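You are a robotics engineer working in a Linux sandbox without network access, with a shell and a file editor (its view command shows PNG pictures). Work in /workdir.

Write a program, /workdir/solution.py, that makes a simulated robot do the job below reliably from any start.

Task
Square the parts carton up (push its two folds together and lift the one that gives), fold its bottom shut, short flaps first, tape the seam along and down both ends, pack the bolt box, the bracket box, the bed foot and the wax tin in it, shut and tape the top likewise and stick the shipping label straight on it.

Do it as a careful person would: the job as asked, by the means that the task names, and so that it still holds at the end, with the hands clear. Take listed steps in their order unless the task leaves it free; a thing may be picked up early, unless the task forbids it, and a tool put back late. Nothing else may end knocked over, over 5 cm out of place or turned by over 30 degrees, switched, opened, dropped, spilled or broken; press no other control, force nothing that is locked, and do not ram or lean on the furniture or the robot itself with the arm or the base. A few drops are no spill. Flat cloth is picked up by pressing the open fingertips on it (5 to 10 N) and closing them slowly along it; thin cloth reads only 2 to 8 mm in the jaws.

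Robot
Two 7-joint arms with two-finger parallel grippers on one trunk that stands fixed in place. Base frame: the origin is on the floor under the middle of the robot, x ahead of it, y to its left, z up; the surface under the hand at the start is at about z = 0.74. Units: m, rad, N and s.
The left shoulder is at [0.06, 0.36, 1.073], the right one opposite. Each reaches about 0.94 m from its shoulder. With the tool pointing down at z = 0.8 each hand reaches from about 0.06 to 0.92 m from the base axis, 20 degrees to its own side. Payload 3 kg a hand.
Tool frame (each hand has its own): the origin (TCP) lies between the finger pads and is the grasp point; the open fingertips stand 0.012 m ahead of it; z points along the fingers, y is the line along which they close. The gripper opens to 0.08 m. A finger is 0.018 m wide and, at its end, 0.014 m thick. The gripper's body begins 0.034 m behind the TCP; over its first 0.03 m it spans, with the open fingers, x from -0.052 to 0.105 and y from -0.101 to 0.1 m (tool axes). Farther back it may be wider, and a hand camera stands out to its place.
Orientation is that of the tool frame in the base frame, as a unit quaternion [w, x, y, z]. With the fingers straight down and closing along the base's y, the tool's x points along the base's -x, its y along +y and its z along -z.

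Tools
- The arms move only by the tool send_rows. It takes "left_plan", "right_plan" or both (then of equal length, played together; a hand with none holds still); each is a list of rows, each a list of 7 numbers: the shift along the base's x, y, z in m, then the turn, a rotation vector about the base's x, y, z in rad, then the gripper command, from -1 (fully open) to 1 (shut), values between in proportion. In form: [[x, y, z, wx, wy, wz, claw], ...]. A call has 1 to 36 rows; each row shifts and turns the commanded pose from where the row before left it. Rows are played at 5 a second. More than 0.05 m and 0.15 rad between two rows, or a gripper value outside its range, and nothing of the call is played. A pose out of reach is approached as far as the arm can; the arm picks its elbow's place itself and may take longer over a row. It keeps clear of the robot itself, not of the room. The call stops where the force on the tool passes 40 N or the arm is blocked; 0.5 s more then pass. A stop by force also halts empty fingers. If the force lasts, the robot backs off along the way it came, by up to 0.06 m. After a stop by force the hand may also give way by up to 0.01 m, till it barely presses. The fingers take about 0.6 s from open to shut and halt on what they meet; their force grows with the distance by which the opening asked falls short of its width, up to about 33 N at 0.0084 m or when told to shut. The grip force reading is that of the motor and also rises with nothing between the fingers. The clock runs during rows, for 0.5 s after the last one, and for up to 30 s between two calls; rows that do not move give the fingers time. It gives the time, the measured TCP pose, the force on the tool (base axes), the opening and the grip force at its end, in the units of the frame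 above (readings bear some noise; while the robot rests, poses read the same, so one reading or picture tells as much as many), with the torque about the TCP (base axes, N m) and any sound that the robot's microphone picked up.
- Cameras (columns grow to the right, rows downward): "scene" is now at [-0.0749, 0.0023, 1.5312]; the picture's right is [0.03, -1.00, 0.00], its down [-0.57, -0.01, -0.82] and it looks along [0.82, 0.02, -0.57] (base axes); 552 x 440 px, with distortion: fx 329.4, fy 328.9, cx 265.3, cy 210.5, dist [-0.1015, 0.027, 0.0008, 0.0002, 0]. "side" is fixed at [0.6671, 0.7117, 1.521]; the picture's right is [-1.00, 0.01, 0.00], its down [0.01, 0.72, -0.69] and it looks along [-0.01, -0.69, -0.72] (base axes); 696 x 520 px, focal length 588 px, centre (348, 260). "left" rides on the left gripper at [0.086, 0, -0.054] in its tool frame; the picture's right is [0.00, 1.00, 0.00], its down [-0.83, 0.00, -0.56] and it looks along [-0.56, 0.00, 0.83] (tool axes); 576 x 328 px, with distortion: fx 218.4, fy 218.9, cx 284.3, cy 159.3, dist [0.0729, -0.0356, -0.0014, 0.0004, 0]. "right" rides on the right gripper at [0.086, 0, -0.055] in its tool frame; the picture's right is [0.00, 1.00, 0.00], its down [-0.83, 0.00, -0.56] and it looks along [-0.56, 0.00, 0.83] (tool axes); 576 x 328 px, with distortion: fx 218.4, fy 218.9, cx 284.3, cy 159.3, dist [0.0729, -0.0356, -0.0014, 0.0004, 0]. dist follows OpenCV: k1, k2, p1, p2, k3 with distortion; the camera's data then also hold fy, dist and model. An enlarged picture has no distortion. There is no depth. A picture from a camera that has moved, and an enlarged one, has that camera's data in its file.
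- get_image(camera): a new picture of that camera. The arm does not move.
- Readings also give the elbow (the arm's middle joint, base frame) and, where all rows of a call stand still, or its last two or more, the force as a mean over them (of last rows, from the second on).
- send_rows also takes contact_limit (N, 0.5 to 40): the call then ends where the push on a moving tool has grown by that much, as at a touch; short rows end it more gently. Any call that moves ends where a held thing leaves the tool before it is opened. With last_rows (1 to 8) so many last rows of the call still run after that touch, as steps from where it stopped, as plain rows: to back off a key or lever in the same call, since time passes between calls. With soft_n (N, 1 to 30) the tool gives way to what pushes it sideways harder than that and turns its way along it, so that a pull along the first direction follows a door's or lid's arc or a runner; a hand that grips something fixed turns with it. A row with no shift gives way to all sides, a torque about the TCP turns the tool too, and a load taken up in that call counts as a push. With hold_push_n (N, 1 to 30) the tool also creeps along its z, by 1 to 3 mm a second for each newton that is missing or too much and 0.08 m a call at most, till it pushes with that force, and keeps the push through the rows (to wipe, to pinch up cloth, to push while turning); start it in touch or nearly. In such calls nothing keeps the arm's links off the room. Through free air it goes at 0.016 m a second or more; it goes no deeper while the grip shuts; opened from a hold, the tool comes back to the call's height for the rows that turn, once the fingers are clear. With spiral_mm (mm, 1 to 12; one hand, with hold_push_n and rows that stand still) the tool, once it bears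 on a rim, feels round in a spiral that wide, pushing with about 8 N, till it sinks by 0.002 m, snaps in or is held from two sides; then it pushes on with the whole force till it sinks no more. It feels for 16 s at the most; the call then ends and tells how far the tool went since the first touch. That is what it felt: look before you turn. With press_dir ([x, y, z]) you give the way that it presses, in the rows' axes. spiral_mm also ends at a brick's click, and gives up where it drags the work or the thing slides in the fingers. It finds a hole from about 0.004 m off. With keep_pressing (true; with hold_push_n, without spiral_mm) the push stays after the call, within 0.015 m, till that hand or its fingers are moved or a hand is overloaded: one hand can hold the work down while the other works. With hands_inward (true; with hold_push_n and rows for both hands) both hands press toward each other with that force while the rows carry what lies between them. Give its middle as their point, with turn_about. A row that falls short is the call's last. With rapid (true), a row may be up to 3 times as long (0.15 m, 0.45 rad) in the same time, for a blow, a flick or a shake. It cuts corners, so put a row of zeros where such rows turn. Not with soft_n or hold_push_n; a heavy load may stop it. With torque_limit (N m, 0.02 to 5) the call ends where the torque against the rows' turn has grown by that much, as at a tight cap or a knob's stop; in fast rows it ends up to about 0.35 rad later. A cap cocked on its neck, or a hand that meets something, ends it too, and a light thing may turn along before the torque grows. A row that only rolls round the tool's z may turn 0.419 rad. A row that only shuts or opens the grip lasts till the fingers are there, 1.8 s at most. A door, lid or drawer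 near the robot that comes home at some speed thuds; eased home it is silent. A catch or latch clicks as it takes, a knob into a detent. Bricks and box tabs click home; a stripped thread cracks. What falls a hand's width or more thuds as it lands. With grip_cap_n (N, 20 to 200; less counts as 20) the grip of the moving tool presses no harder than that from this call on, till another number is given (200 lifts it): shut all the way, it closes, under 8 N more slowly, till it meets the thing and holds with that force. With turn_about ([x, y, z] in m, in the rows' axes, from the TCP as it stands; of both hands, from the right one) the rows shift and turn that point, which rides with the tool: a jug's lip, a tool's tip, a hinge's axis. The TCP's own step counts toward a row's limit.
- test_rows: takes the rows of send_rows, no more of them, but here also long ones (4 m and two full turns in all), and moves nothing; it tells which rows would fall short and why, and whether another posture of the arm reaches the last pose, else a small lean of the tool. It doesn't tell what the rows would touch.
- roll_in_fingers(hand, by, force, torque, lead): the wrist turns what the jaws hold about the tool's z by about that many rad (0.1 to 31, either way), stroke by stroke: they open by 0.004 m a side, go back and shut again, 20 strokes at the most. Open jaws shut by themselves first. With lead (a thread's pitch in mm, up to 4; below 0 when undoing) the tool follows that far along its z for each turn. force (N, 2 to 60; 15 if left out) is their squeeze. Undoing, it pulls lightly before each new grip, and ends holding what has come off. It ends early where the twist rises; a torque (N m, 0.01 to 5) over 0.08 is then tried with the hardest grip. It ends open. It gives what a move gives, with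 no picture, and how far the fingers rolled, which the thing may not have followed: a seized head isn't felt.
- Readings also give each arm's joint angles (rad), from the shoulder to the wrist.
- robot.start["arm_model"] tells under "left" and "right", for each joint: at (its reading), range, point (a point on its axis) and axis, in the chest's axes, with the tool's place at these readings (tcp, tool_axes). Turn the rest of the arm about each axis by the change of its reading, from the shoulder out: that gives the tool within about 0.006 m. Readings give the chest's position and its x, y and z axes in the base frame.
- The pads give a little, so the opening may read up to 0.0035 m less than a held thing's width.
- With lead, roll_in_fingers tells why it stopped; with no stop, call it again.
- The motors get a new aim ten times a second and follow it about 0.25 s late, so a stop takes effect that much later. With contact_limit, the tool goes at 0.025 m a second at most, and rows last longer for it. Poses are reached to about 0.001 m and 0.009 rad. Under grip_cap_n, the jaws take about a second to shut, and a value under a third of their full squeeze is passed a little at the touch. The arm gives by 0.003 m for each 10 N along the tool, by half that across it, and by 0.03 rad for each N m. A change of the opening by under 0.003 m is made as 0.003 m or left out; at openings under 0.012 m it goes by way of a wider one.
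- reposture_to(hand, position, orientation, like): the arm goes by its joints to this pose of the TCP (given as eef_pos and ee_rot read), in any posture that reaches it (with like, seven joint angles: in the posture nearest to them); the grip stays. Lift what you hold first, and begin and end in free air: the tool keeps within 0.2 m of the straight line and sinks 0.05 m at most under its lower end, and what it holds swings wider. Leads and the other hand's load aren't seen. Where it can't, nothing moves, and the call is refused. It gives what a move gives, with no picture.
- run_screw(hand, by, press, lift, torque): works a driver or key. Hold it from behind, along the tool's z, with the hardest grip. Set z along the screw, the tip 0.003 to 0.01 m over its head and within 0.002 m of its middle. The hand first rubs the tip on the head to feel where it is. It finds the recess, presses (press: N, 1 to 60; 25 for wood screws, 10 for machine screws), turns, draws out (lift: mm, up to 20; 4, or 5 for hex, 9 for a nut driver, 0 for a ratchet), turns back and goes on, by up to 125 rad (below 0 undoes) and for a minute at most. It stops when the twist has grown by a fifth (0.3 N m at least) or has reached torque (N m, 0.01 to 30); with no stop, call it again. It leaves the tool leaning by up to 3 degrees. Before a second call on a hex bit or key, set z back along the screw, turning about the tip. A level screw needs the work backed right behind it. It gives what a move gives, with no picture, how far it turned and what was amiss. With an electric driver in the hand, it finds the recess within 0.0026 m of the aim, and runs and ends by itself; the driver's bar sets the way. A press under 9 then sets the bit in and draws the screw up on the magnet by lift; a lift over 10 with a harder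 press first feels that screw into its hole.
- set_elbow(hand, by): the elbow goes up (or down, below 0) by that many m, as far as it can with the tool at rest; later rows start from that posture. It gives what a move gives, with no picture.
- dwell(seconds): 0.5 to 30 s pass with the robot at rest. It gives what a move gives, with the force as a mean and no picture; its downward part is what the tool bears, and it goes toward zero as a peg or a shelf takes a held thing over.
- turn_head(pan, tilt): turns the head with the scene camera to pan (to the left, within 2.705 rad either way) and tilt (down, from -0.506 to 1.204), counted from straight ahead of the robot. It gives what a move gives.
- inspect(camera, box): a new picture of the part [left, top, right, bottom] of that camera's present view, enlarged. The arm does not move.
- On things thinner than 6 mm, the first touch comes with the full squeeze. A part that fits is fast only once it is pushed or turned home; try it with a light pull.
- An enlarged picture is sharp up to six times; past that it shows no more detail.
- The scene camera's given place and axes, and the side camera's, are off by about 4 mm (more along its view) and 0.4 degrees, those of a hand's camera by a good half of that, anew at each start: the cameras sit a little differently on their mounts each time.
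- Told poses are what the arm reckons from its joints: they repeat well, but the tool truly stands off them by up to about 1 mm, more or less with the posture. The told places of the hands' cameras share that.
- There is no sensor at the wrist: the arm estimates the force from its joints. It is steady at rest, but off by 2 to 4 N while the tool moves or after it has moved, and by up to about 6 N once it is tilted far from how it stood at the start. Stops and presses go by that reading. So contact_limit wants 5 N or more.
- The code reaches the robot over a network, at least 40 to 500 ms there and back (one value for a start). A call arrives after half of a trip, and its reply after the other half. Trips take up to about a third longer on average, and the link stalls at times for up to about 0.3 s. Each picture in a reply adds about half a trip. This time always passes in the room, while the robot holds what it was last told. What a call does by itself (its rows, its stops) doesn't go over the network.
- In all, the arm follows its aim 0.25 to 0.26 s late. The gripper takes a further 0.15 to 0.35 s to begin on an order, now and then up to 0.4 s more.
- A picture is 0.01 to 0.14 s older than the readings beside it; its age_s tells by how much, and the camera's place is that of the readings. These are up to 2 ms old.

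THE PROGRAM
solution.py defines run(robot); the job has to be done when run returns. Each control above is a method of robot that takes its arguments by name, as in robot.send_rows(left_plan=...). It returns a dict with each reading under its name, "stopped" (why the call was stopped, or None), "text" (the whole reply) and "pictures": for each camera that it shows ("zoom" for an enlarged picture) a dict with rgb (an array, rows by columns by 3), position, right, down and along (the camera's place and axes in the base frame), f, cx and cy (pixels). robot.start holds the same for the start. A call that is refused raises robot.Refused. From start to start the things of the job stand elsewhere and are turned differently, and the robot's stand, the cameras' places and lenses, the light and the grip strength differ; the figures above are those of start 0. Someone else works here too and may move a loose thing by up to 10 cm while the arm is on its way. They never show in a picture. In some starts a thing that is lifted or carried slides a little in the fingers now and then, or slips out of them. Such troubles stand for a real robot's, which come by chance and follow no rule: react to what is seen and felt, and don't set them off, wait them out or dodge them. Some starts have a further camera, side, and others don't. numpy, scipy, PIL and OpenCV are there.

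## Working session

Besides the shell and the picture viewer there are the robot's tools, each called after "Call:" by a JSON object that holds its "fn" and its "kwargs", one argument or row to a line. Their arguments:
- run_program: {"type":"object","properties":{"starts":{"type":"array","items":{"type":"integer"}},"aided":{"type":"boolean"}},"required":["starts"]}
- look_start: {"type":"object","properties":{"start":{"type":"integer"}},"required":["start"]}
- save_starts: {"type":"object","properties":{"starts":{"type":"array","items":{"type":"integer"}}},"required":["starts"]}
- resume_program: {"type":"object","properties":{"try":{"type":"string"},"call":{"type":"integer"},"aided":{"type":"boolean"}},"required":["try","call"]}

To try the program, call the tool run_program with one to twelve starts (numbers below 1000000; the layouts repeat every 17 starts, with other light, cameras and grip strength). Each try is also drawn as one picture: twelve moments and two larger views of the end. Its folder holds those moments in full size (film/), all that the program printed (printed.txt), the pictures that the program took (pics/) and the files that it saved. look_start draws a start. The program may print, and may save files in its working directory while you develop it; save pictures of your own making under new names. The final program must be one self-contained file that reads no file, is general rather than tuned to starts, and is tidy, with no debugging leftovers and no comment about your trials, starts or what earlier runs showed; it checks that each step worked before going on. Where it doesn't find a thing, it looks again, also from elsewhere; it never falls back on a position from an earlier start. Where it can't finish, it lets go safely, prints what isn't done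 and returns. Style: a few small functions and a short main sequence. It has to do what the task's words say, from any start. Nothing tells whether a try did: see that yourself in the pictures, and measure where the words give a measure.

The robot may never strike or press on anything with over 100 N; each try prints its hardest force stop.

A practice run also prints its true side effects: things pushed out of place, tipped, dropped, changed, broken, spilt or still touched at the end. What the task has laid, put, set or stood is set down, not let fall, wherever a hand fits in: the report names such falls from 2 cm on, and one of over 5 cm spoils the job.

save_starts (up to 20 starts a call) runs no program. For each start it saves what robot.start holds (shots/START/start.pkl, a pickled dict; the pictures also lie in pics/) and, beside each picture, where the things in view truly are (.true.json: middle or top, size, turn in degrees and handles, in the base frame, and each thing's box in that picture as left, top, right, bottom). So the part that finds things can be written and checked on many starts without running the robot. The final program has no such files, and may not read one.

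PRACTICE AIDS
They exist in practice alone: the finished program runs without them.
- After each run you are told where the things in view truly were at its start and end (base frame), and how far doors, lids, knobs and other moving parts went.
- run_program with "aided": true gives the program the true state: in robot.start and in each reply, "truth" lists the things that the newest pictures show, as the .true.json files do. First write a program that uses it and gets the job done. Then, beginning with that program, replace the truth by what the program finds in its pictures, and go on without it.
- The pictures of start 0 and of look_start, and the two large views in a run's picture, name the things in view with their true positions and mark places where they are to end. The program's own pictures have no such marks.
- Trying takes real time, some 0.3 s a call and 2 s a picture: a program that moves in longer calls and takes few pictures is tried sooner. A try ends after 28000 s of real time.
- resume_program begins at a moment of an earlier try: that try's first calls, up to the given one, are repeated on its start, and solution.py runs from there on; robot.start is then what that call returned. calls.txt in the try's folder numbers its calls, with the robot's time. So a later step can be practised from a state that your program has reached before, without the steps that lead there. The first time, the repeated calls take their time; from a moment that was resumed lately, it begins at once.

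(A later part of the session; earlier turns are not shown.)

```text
truly, at the start (base frame, m): parts carton middle [0.715, 0.095, 0.742], turned -90.0 degrees; bolt box middle [0.813, 0.473, 0.756], turned -8.0 degrees; parts carton inside top [0.67, 0.095, 0.818], turned -90.0 degrees; bracket box middle [0.711, -0.484, 0.757], turned -121.0 degrees; bed foot middle [0.626, 0.328, 0.758], turned 38.0 degrees; wax tin middle [0.847, -0.43, 0.752], turned 155.0 degrees; shipping label middle [0.856, 0.33, 0.815], turned -90.0 degrees; red tape gun middle [0.764, -0.271, 0.769], turned 10.0 degrees; parts carton right bottom flap middle [0.63, -0.09, 0.744], turned to -0.0 degrees (shut 90.0, open 0.0); parts carton back bottom flap middle [0.626, -0.055, 0.751], turned to 0.0 degrees (shut 90.0, open 0.0); parts carton back wall middle [0.715, -0.055, 0.751], turned to 178.0 degrees (shut 90.0, open 0.0); parts carton back top flap middle [0.804, -0.055, 0.751], turned to 0.0 degrees (shut 90.0, open 0.0); parts carton front bottom flap middle [0.626, 0.095, 0.742], turned to 0.0 degrees (shut 90.0, open 0.0); parts carton front top flap middle [0.804, 0.095, 0.742], turned to 0.0 degrees (shut 90.0, open 0.0); parts carton left bottom flap middle [0.63, 0.13, 0.748], turned to 0.0 degrees (shut 90.0, open 0.0)
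truly, at the end (base frame, m): parts carton middle [0.6, -0.007, 0.866], turned -44.0 degrees; bolt box middle [0.818, 0.499, 0.756], turned 65.0 degrees; parts carton inside top [0.653, 0.049, 0.911], turned -44.0 degrees; bracket box middle [0.711, -0.484, 0.757], turned -121.0 degrees; bed foot middle [0.626, 0.328, 0.758], turned 38.0 degrees; wax tin middle [0.847, -0.43, 0.752], turned 155.0 degrees; shipping label middle [0.856, 0.33, 0.815], turned -90.0 degrees; parts carton front bottom flap middle [0.621, 0.015, 0.94], turned to 53.3 degrees (shut 90.0, open 0.0); parts carton back bottom flap middle [0.689, 0.078, 0.94], turned to 53.4 degrees (shut 90.0, open 0.0); parts carton left bottom flap middle [0.601, 0.096, 0.914], turned to 89.2 degrees (shut 90.0, open 0.0); parts carton left wall middle [0.574, 0.124, 0.866], turned to 87.4 degrees (shut 90.0, open 0.0); parts carton right bottom flap middle [0.71, -0.004, 0.908], turned to 97.7 degrees (shut 90.0, open 0.0); parts carton back wall middle [0.71, 0.1, 0.866], turned to 92.6 degrees (shut 90.0, open 0.0); red tape gun middle [0.706, -0.281, 0.769], turned 10.0 degrees; parts carton right wall middle [0.736, -0.031, 0.866], turned to 87.4 degrees (shut 90.0, open 0.0); parts carton left top flap middle [0.574, 0.124, 0.782], turned to -0.0 degrees (shut 90.0, open 0.0)
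truly, parts that move: parts carton right bottom flap turns from 90 (shut) to 0 (open) degrees: -0 at the start, -0 to 171.9 on the way, 97.7 at the end; parts carton back bottom flap turns from 90 (shut) to 0 (open) degrees: 0 at the start, -2.4 to 90.5 on the way, 53.4 at the end; parts carton back wall turns from 90 (shut) to 0 (open) degrees: 178 at the start, 45 to 178 on the way, 92.6 at the end; parts carton back top flap turns from 90 (shut) to 0 (open) degrees: 0 at the start, -0.2 to 5.2 on the way, 0.3 at the end; parts carton front bottom flap turns from 90 (shut) to 0 (open) degrees: 0 at the start, -1.5 to 90.4 on the way, 53.3 at the end; parts carton front top flap turns from 90 (shut) to 0 (open) degrees: 0 at the start, -2.1 to 2.3 on the way, 1.4 at the end; parts carton left bottom flap turns from 90 (shut) to 0 (open) degrees: 0 at the start, 0 to 155.5 on the way, 89.2 at the end; parts carton left wall turns from 90 (shut) to 0 (open) degrees: 2 at the start, 2 to 135.1 on the way, 87.4 at the end

start 48: the program ran to its end; ended at 723 s after 357 calls; force stops 0; side effects: none; picture: runs/062_start48/film.png
truly, at the start (base frame, m): parts carton middle [0.715, 0.095, 0.742], turned -90.0 degrees; bolt box middle [0.91, 0.174, 0.756], turned -165.0 degrees; parts carton inside top [0.67, 0.095, 0.818], turned -90.0 degrees; bracket box middle [0.879, -0.418, 0.757], turned 89.0 degrees; bed foot middle [0.792, 0.47, 0.758], turned 39.0 degrees; wax tin middle [0.799, -0.483, 0.752], turned 31.0 degrees; shipping label middle [0.856, 0.33, 0.815], turned -90.0 degrees; parts carton back bottom flap middle [0.626, -0.055, 0.751], turned to 0.0 degrees (shut 90.0, open 0.0); parts carton back wall middle [0.715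, -0.055, 0.751], turned to 178.0 degrees (shut 90.0, open 0.0); red tape gun middle [0.764, -0.271, 0.769], turned 10.0 degrees; parts carton back top flap middle [0.804, -0.055, 0.751], turned to 0.0 degrees (shut 90.0, open 0.0); parts carton front bottom flap middle [0.626, 0.095, 0.742], turned to 0.0 degrees (shut 90.0, open 0.0); parts carton left bottom flap middle [0.63, 0.13, 0.748], turned to 0.0 degrees (shut 90.0, open 0.0); parts carton left wall middle [0.715, 0.13, 0.748], turned to 2.0 degrees (shut 90.0, open 0.0); parts carton front top flap middle [0.804, 0.095, 0.742], turned to 0.0 degrees (shut 90.0, open 0.0); parts carton left top flap middle [0.8, 0.13, 0.748], turned to 0.0 degrees (shut 90.0, open 0.0)
truly, at the end (base frame, m): parts carton middle [0.613, -0.014, 0.792], turned 137.0 degrees; bolt box middle [0.683, 0.07, 0.759], turned 47.0 degrees; parts carton inside top [0.666, 0.042, 0.748], turned 137.0 degrees; bracket box middle [0.687, 0.069, 0.792], turned 47.0 degrees; bed foot middle [0.635, 0.014, 0.761], turned -3.0 degrees; wax tin middle [0.631, 0.011, 0.792], turned -12.0 degrees; shipping label middle [0.641, 0.017, 0.845], turned -132.0 degrees; parts carton right top flap middle [0.61, 0.096, 0.836], turned to 94.6 degrees (shut 90.0, open 0.0); parts carton front top flap middle [0.639, 0.014, 0.843], turned to 90.3 degrees (shut 90.0, open 0.0); parts carton back top flap middle [0.687, 0.075, 0.843], turned to 90.3 degrees (shut 90.0, open 0.0); parts carton left top flap middle [0.716, -0.007, 0.839], turned to 90.1 degrees (shut 90.0, open 0.0); parts carton right wall middle [0.581, 0.121, 0.792], turned to 87.4 degrees (shut 90.0, open 0.0)
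truly, parts that move: parts carton back bottom flap turns from 90 (shut) to 0 (open) degrees: 0 at the start, -2.4 to 90.5 on the way, 90 at the end; parts carton back wall turns from 90 (shut) to 0 (open) degrees: 178 at the start, 45 to 178 on the way, 92.6 at the end; parts carton back top flap turns from 90 (shut) to 0 (open) degrees: 0 at the start, -117.1 to 90.4 on the way, 90.3 at the end; parts carton front bottom flap turns from 90 (shut) to 0 (open) degrees: 0 at the start, -1.5 to 90.4 on the way, 90 at the end; parts carton left bottom flap turns from 90 (shut) to 0 (open) degrees: 0 at the start, 0 to 157.2 on the way, 89.7 at the end; parts carton left wall turns from 90 (shut) to 0 (open) degrees: 2 at the start, 2 to 135.1 on the way, 87.4 at the end; parts carton front top flap turns from 90 (shut) to 0 (open) degrees: 0 at the start, -112.5 to 90.4 on the way, 90.3 at the end; parts carton left top flap turns from 90 (shut) to 0 (open) degrees: 0 at the start, -76.8 to 158.5 on the way, 90.1 at the end

start 49: the program ran to its end; ended at 919 s after 404 calls; force stops 0; side effects: none; picture: runs/062_start49/film.png
truly, at the start (base frame, m): parts carton middle [0.703, 0.102, 0.742], turned -83.0 degrees; bolt box middle [0.658, 0.332, 0.756], turned -15.0 degrees; parts carton inside top [0.659, 0.097, 0.818], turned -83.0 degrees; bracket box middle [0.888, -0.417, 0.757], turned 34.0 degrees; bed foot middle [0.801, 0.445, 0.758], turned 31.0 degrees; wax tin middle [0.732, -0.453, 0.752], turned 152.0 degrees; shipping label middle [0.879, 0.248, 0.815], turned -75.0 degrees; red tape gun middle [0.764, -0.271, 0.769], turned 10.0 degrees; parts carton back bottom flap middle [0.633, -0.058, 0.751], turned to 0.0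 degrees (shut 90.0, open 0.0); parts carton back wall middle [0.721, -0.047, 0.751], turned to 178.0 degrees (shut 90.0, open 0.0); parts carton back top flap middle [0.81, -0.036, 0.751], turned to 0.0 degrees (shut 90.0, open 0.0); parts carton front bottom flap middle [0.615, 0.091, 0.742], turned to 0.0 degrees (shut 90.0, open 0.0); parts carton left bottom flap middle [0.614, 0.126, 0.748], turned to 0.0 degrees (shut 90.0, open 0.0); parts carton left wall middle [0.698, 0.137, 0.748], turned to 2.0 degrees (shut 90.0, open 0.0); parts carton front top flap middle [0.791, 0.113, 0.742], turned to 0.0 degrees (shut 90.0, open 0.0); parts carton left top flap middle [0.783, 0.148, 0.748], turned to 0.0 degrees (shut 90.0, open 0.0)
truly, at the end (base frame, m): parts carton middle [0.612, -0.009, 0.792], turned 136.0 degrees; bolt box middle [0.682, 0.073, 0.759], turned -134.0 degrees; parts carton inside top [0.665, 0.046, 0.748], turned 136.0 degrees; bracket box middle [0.678, 0.069, 0.792], turned 46.0 degrees; bed foot middle [0.63, 0.017, 0.761], turned -13.0 degrees; wax tin middle [0.631, 0.02, 0.792], turned 126.0 degrees; shipping label middle [0.64, 0.018, 0.845], turned -134.0 degrees; parts carton right top flap middle [0.611, 0.1, 0.835], turned to 96.7 degrees (shut 90.0, open 0.0); parts carton front top flap middle [0.638, 0.018, 0.843], turned to 90.3 degrees (shut 90.0, open 0.0); parts carton back top flap middle [0.688, 0.077, 0.843], turned to 90.3 degrees (shut 90.0, open 0.0); parts carton left top flap middle [0.715, -0.005, 0.839], turned to 90.0 degrees (shut 90.0, open 0.0); parts carton right wall middle [0.583, 0.126, 0.792], turned to 87.8 degrees (shut 90.0, open 0.0)
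truly, parts that move: parts carton back bottom flap turns from 90 (shut) to 0 (open) degrees: 0 at the start, -2.4 to 90.6 on the way, 90 at the end; parts carton back wall turns from 90 (shut) to 0 (open) degrees: 178 at the start, 45 to 178 on the way, 92.2 at the end; parts carton back top flap turns from 90 (shut) to 0 (open) degrees: 0 at the start, -113.6 to 90.5 on the way, 90.3 at the end; parts carton front bottom flap turns from 90 (shut) to 0 (open) degrees: 0 at the start, -1.3 to 90.4 on the way, 90 at the end; parts carton left bottom flap turns from 90 (shut) to 0 (open) degrees: 0 at the start, 0 to 157.1 on the way, 89.7 at the end; parts carton left wall turns from 90 (shut) to 0 (open) degrees: 2 at the start, 2 to 135.1 on the way, 87.8 at the end; parts carton front top flap turns from 90 (shut) to 0 (open) degrees: 0 at the start, -113.6 to 90.4 on the way, 90.3 at the end; parts carton left top flap turns from 90 (shut) to 0 (open) degrees: 0 at the start, -77.2 to 154.6 on the way, 90 at the end

start 50: the program ran to its end; ended at 1125 s after 537 calls; force stops 1, the hardest at 40 N; side effects: none; picture: runs/062_start50/film.png
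truly, at the start (base frame, m): parts carton middle [0.703, 0.078, 0.742], turned -104.0 degrees; bolt box middle [0.63, 0.309, 0.756], turned -1.0 degrees; parts carton inside top [0.659, 0.089, 0.818], turned -104.0 degrees; bracket box middle [0.932, -0.466, 0.757], turned 107.0 degrees; bed foot middle [0.684, 0.436, 0.758], turned -20.0 degrees; wax tin middle [0.618, -0.452, 0.752], turned 54.0 degrees; shipping label middle [0.843, 0.324, 0.815], turned -125.0 degrees; parts carton back wall middle [0.666, -0.067, 0.751], turned to 178.0 degrees (shut 90.0, open 0.0); parts carton right bottom flap middle [0.576, -0.081, 0.744], turned to -0.0 degrees (shut 90.0, open 0.0); parts carton back bottom flap middle [0.58, -0.046, 0.751], turned to 0.0 degrees (shut 90.0, open 0.0); red tape gun middle [0.764, -0.271, 0.769], turned 10.0 degrees; parts carton back top flap middle [0.753, -0.089, 0.751], turned to 0.0 degrees (shut 90.0, open 0.0); parts carton left bottom flap middle [0.629, 0.133, 0.748], turned to 0.0 degrees (shut 90.0, open 0.0); parts carton front bottom flap middle [0.616, 0.1, 0.742], turned to 0.0 degrees (shut 90.0, open 0.0); label feeder middle [0.868, 0.306, 0.777], turned -125.0 degrees; parts carton left wall middle [0.711, 0.112, 0.748], turned to 2.0 degrees (shut 90.0, open 0.0)
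truly, at the end (base frame, m): parts carton middle [0.604, -0.01, 0.792], turned 134.0 degrees; bolt box middle [0.678, 0.065, 0.759], turned -137.0 degrees; parts carton inside top [0.66, 0.043, 0.748], turned 134.0 degrees; bracket box middle [0.678, 0.069, 0.792], turned -137.0 degrees; bed foot middle [0.623, 0.016, 0.761], turned -7.0 degrees; wax tin middle [0.625, 0.013, 0.792], turned 53.0 degrees; shipping label middle [0.633, 0.016, 0.845], turned -135.0 degrees; parts carton right top flap middle [0.608, 0.1, 0.836], turned to 95.3 degrees (shut 90.0, open 0.0); parts carton front top flap middle [0.632, 0.017, 0.843], turned to 90.3 degrees (shut 90.0, open 0.0); parts carton back top flap middle [0.683, 0.075, 0.843], turned to 90.3 degrees (shut 90.0, open 0.0); parts carton left top flap middle [0.707, -0.009, 0.839], turned to 90.0 degrees (shut 90.0, open 0.0); parts carton right wall middle [0.581, 0.127, 0.792], turned to 87.4 degrees (shut 90.0, open 0.0)
truly, parts that move: parts carton back wall turns from 90 (shut) to 0 (open) degrees: 178 at the start, 45 to 178 on the way, 92.6 at the end; parts carton right bottom flap turns from 90 (shut) to 0 (open) degrees: -0 at the start, -0 to 172 on the way, 94.9 at the end; parts carton back bottom flap turns from 90 (shut) to 0 (open) degrees: 0 at the start, -2.3 to 90.5 on the way, 90 at the end; parts carton back top flap turns from 90 (shut) to 0 (open) degrees: 0 at the start, -113.6 to 90.5 on the way, 90.3 at the end; parts carton left bottom flap turns from 90 (shut) to 0 (open) degrees: 0 at the start, 0 to 149.5 on the way, 89.7 at the end; parts carton front bottom flap turns from 90 (shut) to 0 (open) degrees: 0 at the start, -1.4 to 90.4 on the way, 90 at the end; parts carton left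 wall turns from 90 (shut) to 0 (open) degrees: 2 at the start, 2 to 135.1 on the way, 87.4 at the end; parts carton left top flap turns from 90 (shut) to 0 (open) degrees: 0 at the start, -75.9 to 157.2 on the way, 90 at the end

start 51: the program ran to its end; ended at 692 s after 329 calls; force stops 0; side effects: none; picture: runs/062_start51/film.png
truly, at the start (base frame, m): parts carton middle [0.671, 0.064, 0.742], turned -86.0 degrees; bolt box middle [0.893, 0.164, 0.756], turned 136.0 degrees; parts carton inside top [0.627, 0.061, 0.818], turned -86.0 degrees; bracket box middle [0.895, -0.18, 0.757], turned -3.0 degrees; bed foot middle [0.67, 0.346, 0.758], turned 161.0 degrees; wax tin middle [0.79, -0.465, 0.752], turned -170.0 degrees; shipping label middle [0.8, 0.323, 0.815], turned -74.0 degrees; parts carton back bottom flap middle [0.593, -0.091, 0.751], turned to 0.0 degrees (shut 90.0, open 0.0); parts carton left bottom flap middle [0.584, 0.094, 0.748], turned to 0.0 degrees (shut 90.0, open 0.0); parts carton front bottom flap middle [0.583, 0.059, 0.742], turned to 0.0 degrees (shut 90.0, open 0.0); parts carton back wall middle [0.681, -0.085, 0.751], turned to 178.0 degrees (shut 90.0, open 0.0); parts carton left wall middle [0.669, 0.1, 0.748], turned to 2.0 degrees (shut 90.0, open 0.0); red tape gun middle [0.764, -0.321, 0.769], turned 10.0 degrees; parts carton back top flap middle [0.77, -0.079, 0.751], turned to 0.0 degrees (shut 90.0, open 0.0); parts carton left top flap middle [0.754, 0.105, 0.748], turned to 0.0 degrees (shut 90.0, open 0.0)
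truly, at the end (base frame, m): parts carton middle [0.584, -0.055, 0.792], turned 135.0 degrees; bolt box middle [0.973, 0.171, 0.756], turned 132.0 degrees; parts carton inside top [0.638, 0.0, 0.748], turned 135.0 degrees; bracket box middle [0.654, -0.498, 0.757], turned -49.0 degrees; bed foot middle [0.67, 0.346, 0.758], turned 161.0 degrees; wax tin middle [0.79, -0.465, 0.752], turned -170.0 degrees; shipping label middle [0.8, 0.323, 0.815], turned -74.0 degrees; parts carton back top flap middle [0.702, 0.069, 0.877], turned to -27.1 degrees (shut 90.0, open 0.0); parts carton back wall middle [0.689, 0.057, 0.792], turned to 91.5 degrees (shut 90.0, open 0.0); parts carton right top flap middle [0.539, 0.097, 0.868], turned to -41.1 degrees (shut 90.0, open 0.0); parts carton left top flap middle [0.734, -0.095, 0.868], turned to -40.9 degrees (shut 90.0, open 0.0); parts carton back bottom flap middle [0.662, 0.03, 0.742], turned to 90.0 degrees (shut 90.0, open 0.0); parts carton right wall middle [0.557, 0.08, 0.792], turned to 88.5 degrees (shut 90.0, open 0.0); parts carton left wall middle [0.716, -0.078, 0.792], turned to 88.5 degrees (shut 90.0, open 0.0); parts carton right bottom flap middle [0.585, 0.054, 0.749], turned to 94.3 degrees (shut 90.0, open 0.0); parts carton left bottom flap middle [0.688, -0.052, 0.746], turned to 89.9 degrees (shut 90.0, open 0.0)
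truly, parts that move: parts carton back bottom flap turns from 90 (shut) to 0 (open) degrees: 0 at the start, -2.3 to 90.7 on the way, 90 at the end; parts carton left bottom flap turns from 90 (shut) to 0 (open) degrees: 0 at the start, 0 to 151 on the way, 89.9 at the end; parts carton front bottom flap turns from 90 (shut) to 0 (open) degrees: 0 at the start, -1.4 to 90.5 on the way, 90.3 at the end; parts carton back wall turns from 90 (shut) to 0 (open) degrees: 178 at the start, 45 to 178 on the way, 91.5 at the end; parts carton left wall turns from 90 (shut) to 0 (open) degrees: 2 at the start, 2 to 135.1 on the way, 88.5 at the end; parts carton back top flap turns from 90 (shut) to 0 (open) degrees: 0 at the start, -114.4 to 4.4 on the way, -27.1 at the end; parts carton left top flap turns from 90 (shut) to 0 (open) degrees: 0 at the start, -76.2 to 0 on the way, -40.9 at the end; parts carton front top flap turns from 90 (shut) to 0 (open) degrees: 0 at the start, -112.9 to 1.1 on the way, -61.9 at the end

start 52: the program ran to its end; ended at 1258 s after 601 calls; force stops 0; side effects: none; picture: runs/062_start52/film.png
truly, at the start (base frame, m): parts carton middle [0.666, 0.1, 0.742], turned -87.0 degrees; bolt box middle [0.656, 0.502, 0.756], turned -43.0 degrees; parts carton inside top [0.621, 0.098, 0.818], turned -87.0 degrees; bracket box middle [0.848, -0.452, 0.757], turned 146.0 degrees; bed foot middle [0.652, 0.374, 0.758], turned -129.0 degrees; wax tin middle [0.749, -0.495, 0.752], turned 57.0 degrees; shipping label middle [0.906, 0.235, 0.815], turned -83.0 degrees; parts carton back bottom flap middle [0.585, -0.054, 0.751], turned to 0.0 degrees (shut 90.0, open 0.0); parts carton back wall middle [0.673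, -0.05, 0.751], turned to 178.0 degrees (shut 90.0, open 0.0); parts carton left bottom flap middle [0.579, 0.131, 0.748], turned to 0.0 degrees (shut 90.0, open 0.0); parts carton left wall middle [0.664, 0.135, 0.748], turned to 2.0 degrees (shut 90.0, open 0.0); parts carton front bottom flap middle [0.577, 0.095, 0.742], turned to 0.0 degrees (shut 90.0, open 0.0); parts carton back top flap middle [0.762, -0.045, 0.751], turned to 0.0 degrees (shut 90.0, open 0.0); red tape gun middle [0.764, -0.271, 0.769], turned 10.0 degrees; parts carton left top flap middle [0.749, 0.139, 0.748], turned to 0.0 degrees (shut 90.0, open 0.0); parts carton front top flap middle [0.755, 0.104, 0.742], turned to 0.0 degrees (shut 90.0, open 0.0)
truly, at the end (base frame, m): parts carton middle [0.596, -0.007, 0.792], turned 135.0 degrees; bolt box middle [0.663, 0.074, 0.759], turned -135.0 degrees; parts carton inside top [0.65, 0.047, 0.748], turned 135.0 degrees; bracket box middle [0.668, 0.075, 0.792], turned -135.0 degrees; bed foot middle [0.616, 0.02, 0.761], turned -127.0 degrees; wax tin middle [0.615, 0.018, 0.792], turned 55.0 degrees; shipping label middle [0.906, 0.235, 0.815], turned -83.0 degrees; red tape gun middle [0.693, -0.292, 0.769], turned 10.0 degrees; parts carton front top flap middle [0.615, 0.012, 0.87], turned to 44.2 degrees (shut 90.0, open 0.0); parts carton left top flap middle [0.699, -0.004, 0.839], turned to 89.4 degrees (shut 90.0, open 0.0); parts carton left wall middle [0.727, -0.03, 0.792], turned to 87.5 degrees (shut 90.0, open 0.0); parts carton left bottom flap middle [0.699, -0.004, 0.745], turned to 89.8 degrees (shut 90.0, open 0.0); parts carton front bottom flap middle [0.623, 0.02, 0.742], turned to 90.1 degrees (shut 90.0,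 open 0.0); parts carton back top flap middle [0.681, 0.087, 0.87], turned to 44.6 degrees (shut 90.0, open 0.0); parts carton right top flap middle [0.596, 0.103, 0.836], turned to 94.9 degrees (shut 90.0, open 0.0)
truly, parts that move: parts carton back bottom flap turns from 90 (shut) to 0 (open) degrees: 0 at the start, -2.4 to 90.5 on the way, 90 at the end; parts carton back wall turns from 90 (shut) to 0 (open) degrees: 178 at the start, 45 to 178 on the way, 92.6 at the end; parts carton left bottom flap turns from 90 (shut) to 0 (open) degrees: 0 at the start, 0 to 157.5 on the way, 89.8 at the end; parts carton left wall turns from 90 (shut) to 0 (open) degrees: 2 at the start, 2 to 135.1 on the way, 87.5 at the end; parts carton front bottom flap turns from 90 (shut) to 0 (open) degrees: 0 at the start, -1.4 to 90.4 on the way, 90.1 at the end; parts carton back top flap turns from 90 (shut) to 0 (open) degrees: 0 at the start, -113.9 to 90.4 on the way, 44.6 at the end; parts carton left top flap turns from 90 (shut) to 0 (open) degrees: 0 at the start, -78.6 to 157.1 on the way, 89.4 at the end; parts carton front top flap turns from 90 (shut) to 0 (open) degrees: 0 at the start, -114.6 to 90.3 on the way, 44.2 at the end
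```

```bash
cd /workdir; for s in 41 45 46 47; do echo "== $s"; grep -v '^\.' runs/062_start$s/log.txt | sed 's/  */ /g' | grep -n -E '^!|hold' | cut -c1-170 | head -24; done
```

```text
== 41
17:! SNAG Snag missed the flap
40: hold al1.5 ac0.5 up-2.0 sag0.0 true al-0.6 y-0.0 sag0.2 gap 22.0 m0.99
42: hold al2.0 ac0.5 up-2.0 sag-0.5 true al-1.2 y0.3 sag0.1 gap 22.0 m0.98
44: hold al60.0 ac0.0 up0.0 sag0.0 true al-1.7 y0.8 sag0.6 gap 22.0 m0.73
46: hold al60.0 ac0.0 up0.0 sag0.0 true al-1.3 y0.3 sag0.5 gap 22.0 m0.72
47:! SNAG Snag the gun sits badly in the fingers
50:! FALLEN red tape gun 0 2 x0.707 y-0.183 ya9
57: hold al1.2 ac0.9 up-1.8 sag0.0 true al-0.9 y-0.4 sag0.1 gap 22.0 m0.99
59: hold al1.5 ac0.9 up-1.8 sag0.8 true al-0.8 y0.3 sag1.3 gap 22.0 m0.98
61: hold al60.0 ac0.0 up0.0 sag0.0 true al-1.2 y0.2 sag1.0 gap 22.0 m0.73
63: hold al60.0 ac0.0 up0.0 sag0.0 true al-1.3 y0.5 sag1.6 gap 22.0 m0.73
64:! SNAG Snag the gun sits badly in the fingers
67:! FALLEN red tape gun 0 2 x0.707 y-0.183 ya9
74: hold al-0.4 ac0.5 up-1.5 sag0.0 true al-1.8 y-0.7 sag-0.2 gap 22.0 m0.99
76: hold al0.4 ac0.5 up-1.5 sag-1.2 true al-1.9 y-1.1 sag-0.5 gap 22.0 m0.98
78: hold al60.0 ac0.0 up0.0 sag0.0 true al-3.0 y-1.4 sag-0.6 gap 22.0 m0.75
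80: hold al60.0 ac0.0 up0.0 sag0.0 true al-2.1 y-0.5 sag-0.1 gap 22.0 m0.75
81:! SNAG Snag the gun sits badly in the fingers
84:! FALLEN red tape gun 0 2 x0.707 y-0.183 ya10
91: hold al0.8 ac0.8 up-1.8 sag0.0 true al-0.9 y-0.2 sag0.1 gap 22.0 m0.99
93: hold al1.2 ac0.8 up-1.8 sag-0.2 true al-1.3 y-0.3 sag0.3 gap 22.0 m0.98
95: hold al60.0 ac0.0 up0.0 sag0.0 true al-1.3 y-0.0 sag0.5 gap 22.0 m0.71
97: hold al60.0 ac0.0 up0.0 sag0.0 true al-1.7 y0.3 sag0.5 gap 22.0 m0.73
98:! SNAG Snag the gun sits badly in the fingers
== 45
28: hold al1.7 ac-1.8 up-2.0 sag0.0 true al0.0 y-0.2 sag0.4 gap 21.8 m0.99
30: hold al0.8 ac-1.8 up-2.0 sag0.9 true al0.4 y0.3 sag1.1 gap 21.8 m0.99
32: hold al60.0 ac0.0 up0.0 sag0.0 true al0.5 y-0.3 sag0.4 gap 21.8 m0.75
34: hold al60.0 ac0.0 up0.0 sag0.0 true al0.2 y0.1 sag0.4 gap 21.8 m0.74
35:! SNAG Snag the gun sits badly in the fingers
38:! FALLEN red tape gun 0 2 x0.711 y-0.380 ya9
42:! hang_and_lay
51: hold al2.0 ac-1.7 up-1.8 sag0.0 true al0.3 y-0.0 sag0.0 gap 21.8 m0.99
53: hold al1.0 ac-1.7 up-1.8 sag0.9 true al0.8 y0.2 sag0.5 gap 21.8 m0.99
55: hold al60.0 ac0.0 up0.0 sag0.0 true al1.0 y0.9 sag0.8 gap 21.8 m0.76
57: hold al60.0 ac0.0 up0.0 sag0.0 true al0.8 y-0.1 sag-0.0 gap 21.8 m0.75
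58:! SNAG Snag the gun sits badly in the fingers
61:! FALLEN red tape gun 0 2 x0.712 y-0.378 ya9
65:! hang_and_lay
74: hold al2.1 ac-1.6 up-1.6 sag0.0 true al0.8 y-0.2 sag0.1 gap 21.8 m0.99
76: hold al1.3 ac-1.6 up-1.6 sag0.6 true al0.7 y-0.3 sag-0.0 gap 21.8 m0.98
78: hold al60.0 ac0.0 up0.0 sag0.0 true al0.9 y-0.7 sag0.2 gap 21.8 m0.81
80: hold al60.0 ac0.0 up0.0 sag0.0 true al0.4 y-0.5 sag0.2 gap 21.8 m0.78
81:! SNAG Snag the gun sits badly in the fingers
84:! FALLEN red tape gun 0 2 x0.712 y-0.380 ya9
88:! hang_and_lay
97: hold al0.7 ac-1.4 up-1.7 sag0.0 true al-0.4 y-0.2 sag0.1 gap 21.8 m0.99
99: hold al0.3 ac-1.4 up-1.7 sag1.4 true al-0.0 y0.2 sag0.6 gap 21.8 m0.99
101: hold al60.0 ac0.0 up0.0 sag0.0 true al0.0 y-0.3 sag0.7 gap 21.8 m0.76
== 46
28: hold al-0.8 ac0.9 up-3.1 sag0.0 true al-2.2 y-0.2 sag0.0 gap 22.0 m0.99
30: hold al-1.9 ac0.9 up-3.1 sag1.1 true al-0.6 y-1.9 sag-0.1 gap 22.0 m0.99
32: hold al60.0 ac0.0 up0.0 sag0.0 true al-0.8 y-1.6 sag-0.5 gap 22.0 m0.84
34: hold al-1.1 ac0.9 up-3.1 sag1.2 true al-0.5 y-1.4 sag0.0 gap 22.0 m0.87
35:! SNAG Snag the gun sits badly in the fingers
44: hold al-0.3 ac1.1 up-3.5 sag0.0 true al-1.7 y0.0 sag0.1 gap 22.0 m0.99
46: hold al-1.2 ac1.1 up-3.5 sag1.9 true al-0.0 y-1.2 sag0.1 gap 22.0 m0.98
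48: hold al60.0 ac0.0 up0.0 sag0.0 true al-0.1 y-1.1 sag0.0 gap 22.0 m0.84
50: hold al-0.9 ac1.1 up-3.5 sag2.0 true al0.1 y-0.8 sag0.0 gap 22.0 m0.90
51:! SNAG Snag the gun sits badly in the fingers
60: hold al0.5 ac1.6 up-2.5 sag0.0 true al-1.0 y-0.7 sag-0.0 gap 22.0 m0.99
62: hold al-1.5 ac1.6 up-2.5 sag2.6 true al0.9 y-1.8 sag-0.0 gap 22.0 m0.97
64: hold al60.0 ac0.0 up0.0 sag0.0 true al1.5 y-2.1 sag-0.4 gap 22.0 m0.84
66: hold al-0.7 ac1.6 up-2.5 sag2.8 true al0.7 y-1.5 sag0.4 gap 22.0 m0.88
67:! SNAG Snag the gun sits badly in the fingers
76: hold al0.9 ac1.4 up-4.3 sag0.0 true al-0.8 y0.1 sag0.5 gap 22.0 m0.99
78: hold al-0.0 ac1.4 up-4.3 sag1.7 true al1.0 y-0.6 sag0.7 gap 22.0 m0.98
80: hold al60.0 ac0.0 up0.0 sag0.0 true al1.4 y-0.8 sag0.2 gap 22.0 m0.78
82: hold al60.0 ac0.0 up0.0 sag0.0 true al1.4 y-0.4 sag0.7 gap 22.0 m0.83
83:! SNAG Snag the gun sits badly in the fingers
86:! FALLEN red tape gun 0 2 x0.708 y-0.331 ya10
90:! hang_and_lay
99: hold al1.5 ac1.2 up-2.4 sag0.0 true al-0.4 y-0.5 sag-0.3 gap 22.0 m0.99
101: hold al-0.8 ac1.2 up-2.4 sag2.6 true al1.0 y-1.0 sag-0.1 gap 22.0 m0.97
== 47
13:! saw op0 e-4,-5,0.0
14:! saw op0 e-4,-5,0.0
18:! saw op88 e-5,-4,-1.0
19:! saw op88 e-5,-4,-1.0
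20:! saw op88 e-5,-4,-1.0
25:! saw DN lo0 sh103 e-2,-6,-1.1
28:! saw DN lo48 sh145 e-2,-6,-0.8
35: hold al1.6 ac1.8 up-4.4 sag0.0 true al1.4 y0.2 sag-0.3 gap 21.8 m0.99
37: hold al1.8 ac1.8 up-4.4 sag-1.2 true al0.9 y0.5 sag-0.0 gap 21.8 m0.97
39: hold al60.0 ac0.0 up0.0 sag0.0 true al1.4 y0.0 sag-0.7 gap 21.8 m0.81
41: hold al60.0 ac0.0 up0.0 sag0.0 true al1.8 y0.6 sag-0.2 gap 21.8 m0.82
42:! SNAG Snag the gun sits badly in the fingers
45:! FALLEN red tape gun 0 2 x0.708 y-0.283 ya9
52: hold al0.9 ac2.2 up-3.8 sag0.0 true al1.0 y-0.6 sag0.1 gap 21.8 m0.99
54: hold al1.2 ac2.2 up-3.8 sag-0.6 true al0.9 y-0.1 sag0.2 gap 21.8 m0.98
56: hold al60.0 ac0.0 up0.0 sag0.0 true al1.0 y0.6 sag0.4 gap 21.8 m0.80
58: hold al60.0 ac0.0 up0.0 sag0.0 true al1.2 y0.2 sag0.4 gap 21.8 m0.81
59:! SNAG Snag the gun sits badly in the fingers
62:! FALLEN red tape gun 0 2 x0.711 y-0.285 ya9
69: hold al0.2 ac2.2 up-3.3 sag0.0 true al0.1 y-0.6 sag0.2 gap 21.8 m0.99
71: hold al0.6 ac2.2 up-3.3 sag-0.4 true al0.3 y-0.1 sag0.5 gap 21.8 m0.98
73: hold al60.0 ac0.0 up0.0 sag0.0 true al0.7 y-0.6 sag0.3 gap 21.8 m0.83
75: hold al60.0 ac0.0 up0.0 sag0.0 true al0.1 y-0.2 sag0.3 gap 21.8 m0.82
76:! SNAG Snag the gun sits badly in the fingers
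```

```bash
cd /workdir; cat dev/pv.py | head -40; for s in 41 45 46 47 52; do grep -v '^\.' runs/062_start$s/log.txt | sed 's/  */ /g' | grep -B1 -E 'al60' | grep ' L' | head -1; done; grep -v '^\.' runs/062_start41/log.txt | sed -n 36,47p
```

```text
import sys,pickle,cv2,numpy as np,glob
# pv.py cols  run:Lnn:cam ...
cols=int(sys.argv[1]); T=[]
for a in sys.argv[2:]:
    r,l,cams=a.split(':'); f=sorted(glob.glob(f'/workdir/runs/{r}/L{int(l):02d}_*.pkl'))[0]; P=pickle.load(open(f,'rb'))[0]
    for c in cams:
        im=cv2.resize(P[{'l':'left','r':'right','s':'scene'}[c]]['rgb'][:,:,::-1],(576,328)).copy(); cv2.putText(im,a[:-len(cams)]+c,(3,12),0,0.45,(0,255,255)); T.append(im)
T+=[np.zeros_like(T[0])]*(-len(T)%cols)
cv2.imwrite('/tmp/m.png',np.vstack([np.hstack(T[i:i+cols]) for i in range(0,len(T),cols)]))
209.9 #96 L16 tape* x0.641 y0.075 ya-49 DN lo90 sh94 sk-2 | red tape gun 0.833,-0.150,0.916 y130 t91
155.6 #72 L12 tape* x0.660 y0.041 ya-49 DN lo90 sh93 sk-2 | red tape gun 0.849,-0.183,0.913 y131 t90
149.4 #72 L12 tape* x0.656 y0.047 ya-48 DN lo90 sh93 sk-2 | red tape gun 0.847,-0.174,0.912 y133 t89
192.8 #86 L15 tape* x0.656 y0.039 ya-49 DN lo90 sh95 sk-2 | red tape gun 0.845,-0.191,0.914 y129 t91
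543.9 #257 L42 tape* x0.659 y0.041 ya-45 UP lo90 sh93 sk-2 | red tape gun 0.862,-0.167,0.841 y137 t89
   seam -9 -8 -4 -21 -25 -16 -3 0 0 -3
190.8 #86 L13 tape* x0.641 y0.075 ya-49 DN lo90 sh93 sk-2
   near red tape gun moved -1,3,0 e1.3,0.7,-0.2
196.9 #90 L14 tape* x0.641 y0.075 ya-49 DN lo90 sh93 sk-2
   hold al1.5 ac0.5 up-2.0 sag0.0 true al-0.6 y-0.0 sag0.2 gap 22.0 m0.99
204.8 #93 L15 tape* x0.641 y0.075 ya-49 DN lo90 sh94 sk-2 | red tape gun 0.769,-0.244,0.953 y-25 t90
   hold al2.0 ac0.5 up-2.0 sag-0.5 true al-1.2 y0.3 sag0.1 gap 22.0 m0.98
209.9 #96 L16 tape* x0.641 y0.075 ya-49 DN lo90 sh94 sk-2 | red tape gun 0.833,-0.150,0.916 y130 t91
   hold al60.0 ac0.0 up0.0 sag0.0 true al-1.7 y0.8 sag0.6 gap 22.0 m0.73
215.0 #100 L17 tape* x0.638 y0.079 ya-48 DN lo53 sh93 sk-3
   hold al60.0 ac0.0 up0.0 sag0.0 true al-1.3 y0.3 sag0.5 gap 22.0 m0.72
!  SNAG Snag the gun sits badly in the fingers
```

```bash
cd /workdir; for s in 42 43 44 48 49 50 51 52; do echo "== $s"; grep -v '^\.' runs/062_start$s/log.txt | sed 's/  */ /g' | grep -n -E '^!|al60|DONE' | grep -v ' saw ' | cut -c1-170 | head -24; done
```

```text
== 42
36:! STOP lift_gun 934 call 81 stopped in row 8 (right hand): the held thing left the tool; the commanded pose is now the measured one
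37:! SNAG Snag stopped in row 8 (right hand): the held thing left the tool; the commanded pose is now the measured one
40:! FALLEN red tape gun 0 2 x0.789 y-0.244 ya3
149:! STOP take_label 1329 call 335 stopped in row 1 (left hand): the force on the tool passed its limit at 40 N (the readings are from after the stop); the commanded pos
150:! SNAG Snag stopped in row 1 (left hand): the force on the tool passed its limit at 40 N (the readings are from after the stop); the commanded pose is now the measure
160:DONE t=760
== 43
15:! STOP break_open 677 call 28 stopped in row 8 (left hand): the force on the tool passed its limit at 40 N (the readings are from after the stop); the commanded pose i
16:! SNAG Snag stopped in row 8 (left hand): the force on the tool passed its limit at 40 N (the readings are from after the stop); the commanded pose is now the measured
21:! STOP square_up 701 call 45 stopped in row 3 (left hand): the force on the tool passed its limit at 40 N (the readings are from after the stop); the commanded pose is
22:! SNAG Snag stopped in row 3 (left hand): the force on the tool passed its limit at 40 N (the readings are from after the stop); the commanded pose is now the measured
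49: hold al60.0 ac0.0 up0.0 sag0.0 true al-3.7 y-0.5 sag-0.2 gap 22.0 m0.79
51: hold al60.0 ac0.0 up0.0 sag0.0 true al-3.7 y-0.3 sag0.1 gap 22.0 m0.76
52:! SNAG Snag the gun sits badly in the fingers
55:! FALLEN red tape gun 0 2 x0.703 y-0.332 ya9
59:! hang_and_lay
195:DONE t=1141
== 44
88:! SNAG Snag the bed foot is no longer there
156:DONE t=752
== 48
148:DONE t=722
== 49
111:! SNAG Snag the wax tin is no longer there
162:DONE t=918
== 50
22:! STOP break_open 677 call 42 stopped in row 10 (right hand): the force on the tool passed its limit at 40 N (the readings are from after the stop); the commanded pose
23:! SNAG Snag stopped in row 10 (right hand): the force on the tool passed its limit at 40 N (the readings are from after the stop); the commanded pose is now the measur
47:! STOP lift_gun 934 call 104 stopped in row 18 (right hand): the held thing left the tool; the commanded pose is now the measured one
48:! SNAG Snag stopped in row 18 (right hand): the held thing left the tool; the commanded pose is now the measured one
51:! FALLEN red tape gun 1 2 x0.755 y-0.244 ya-35
53:! FALLEN red tape gun 1 4 x0.750 y-0.242 ya-36
55:! FALLEN red tape gun 1 6 x0.750 y-0.242 ya-36
57:! drag_gun x0.750 y-0.242 ya-36 x0.780 y-0.302 ya-36
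60:! FALLEN red tape gun 1 2 x0.781 y-0.299 ya-36
62:! FALLEN red tape gun 1 4 x0.781 y-0.298 ya-36
64:! FALLEN red tape gun 1 6 x0.783 y-0.296 ya-34
68:! hang_and_lay
113:! SNAG Snag the bolt box is no longer there
118:! found bolt box e-1,28,85
122:! SNAG Snag the bolt box is no longer there
129:! SNAG Snag the bolt box is no longer there
137:! SNAG Snag the bolt box is no longer there
145:! SNAG Snag the bolt box is no longer there
150:! found bolt box e-0,-4,9
154:! SNAG Snag the bolt box is no longer there
159:! found bolt box e-0,-4,9
163:! SNAG Snag the bolt box is no longer there
191:! STOP carry 1174 call 368 stopped in row 12 (left hand): the held thing left the tool; the commanded pose is now the measured one
192:! SNAG Snag stopped in row 12 (left hand): the held thing left the tool; the commanded pose is now the measured one
== 51
19:! SNAG Snag missed the bolt box
75:! CRAMPED x0.970 y0.169 ya135
78:! CRAMPED x0.967 y0.171 ya132
81:! CRAMPED x0.971 y0.169 ya134
84:! CRAMPED x0.969 y0.168 ya135
87:! CRAMPED x0.968 y0.170 ya132
90:! CRAMPED x0.969 y0.169 ya130
93:! CRAMPED x0.969 y0.169 ya133
96:! CRAMPED x0.969 y0.169 ya132
99:! CRAMPED x0.970 y0.169 ya134
102:! CRAMPED x0.969 y0.170 ya132
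105:! CRAMPED x0.969 y0.171 ya134
108:! CRAMPED x0.969 y0.169 ya134
111:! CRAMPED x0.969 y0.169 ya133
114:! CRAMPED x0.969 y0.169 ya132
117:! CRAMPED x0.968 y0.169 ya132
120:! CRAMPED x0.967 y0.172 ya132
121:! EXC Failed(Snag('missed the flap')) [('complete', 1869), ('complete', 1708)]
== 52
92:! STOP carry 1173 call 202 stopped in row 2 (right hand): the held thing left the tool; the commanded pose is now the measured one
93:! SNAG Snag stopped in row 2 (right hand): the held thing left the tool; the commanded pose is now the measured one
121: hold al60.0 ac0.0 up0.0 sag0.0 true al-2.2 y0.7 sag-0.1 gap 21.9 m0.81
123: hold al60.0 ac0.0 up0.0 sag0.0 true al-2.5 y0.8 sag0.4 gap 21.9 m0.81
124:! SNAG Snag the gun sits badly in the fingers
127:! FALLEN red tape gun 0 2 x0.706 y-0.278 ya9
138: hold al60.0 ac0.0 up0.0 sag0.0 true al-1.7 y0.2 sag0.1 gap 21.9 m0.76
140: hold al60.0 ac0.0 up0.0 sag0.0 true al-1.2 y-0.2 sag0.1 gap 21.9 m0.79
141:! SNAG Snag the gun sits badly in the fingers
144:! FALLEN red tape gun 0 2 x0.705 y-0.277 ya9
155: hold al60.0 ac0.0 up0.0 sag0.0 true al-2.3 y1.2 sag3.1 gap 21.9 m0.74
157: hold al60.0 ac0.0 up0.0 sag0.0 true al-1.8 y0.7 sag2.7 gap 21.9 m0.77
158:! SNAG Snag the gun sits badly in the fingers
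161:! FALLEN red tape gun 0 2 x0.705 y-0.281 ya10
172: hold al60.0 ac0.0 up0.0 sag0.0 true al-1.5 y-0.9 sag-0.0 gap 21.9 m0.77
174: hold al60.0 ac0.0 up0.0 sag0.0 true al-1.2 y-0.7 sag-0.5 gap 21.9 m0.79
175:! SNAG Snag the gun sits badly in the fingers
178:! FALLEN red tape gun 0 2 x0.704 y-0.278 ya10
189: hold al60.0 ac0.0 up0.0 sag0.0 true al-1.8 y-0.9 sag-0.5 gap 21.9 m0.79
191: hold al60.0 ac0.0 up0.0 sag0.0 true al-1.9 y-0.4 sag-0.5 gap 21.9 m0.79
192:! SNAG Snag the gun sits badly in the fingers
195:! FALLEN red tape gun 0 2 x0.705 y-0.279 ya10
206: hold al60.0 ac0.0 up0.0 sag0.0 true al-1.0 y-0.1 sag-0.4 gap 21.9 m0.79
208: hold al60.0 ac0.0 up0.0 sag0.0 true al-1.4 y0.1 sag0.1 gap 21.9 m0.77
```

```bash
cd /workdir; python3 dev/pv.py 3 062_start41:15:r 062_start41:16:r 062_start45:12:r 062_start46:12:r 062_start47:15:r 062_start52:42:r
```

```text
(no output)
```

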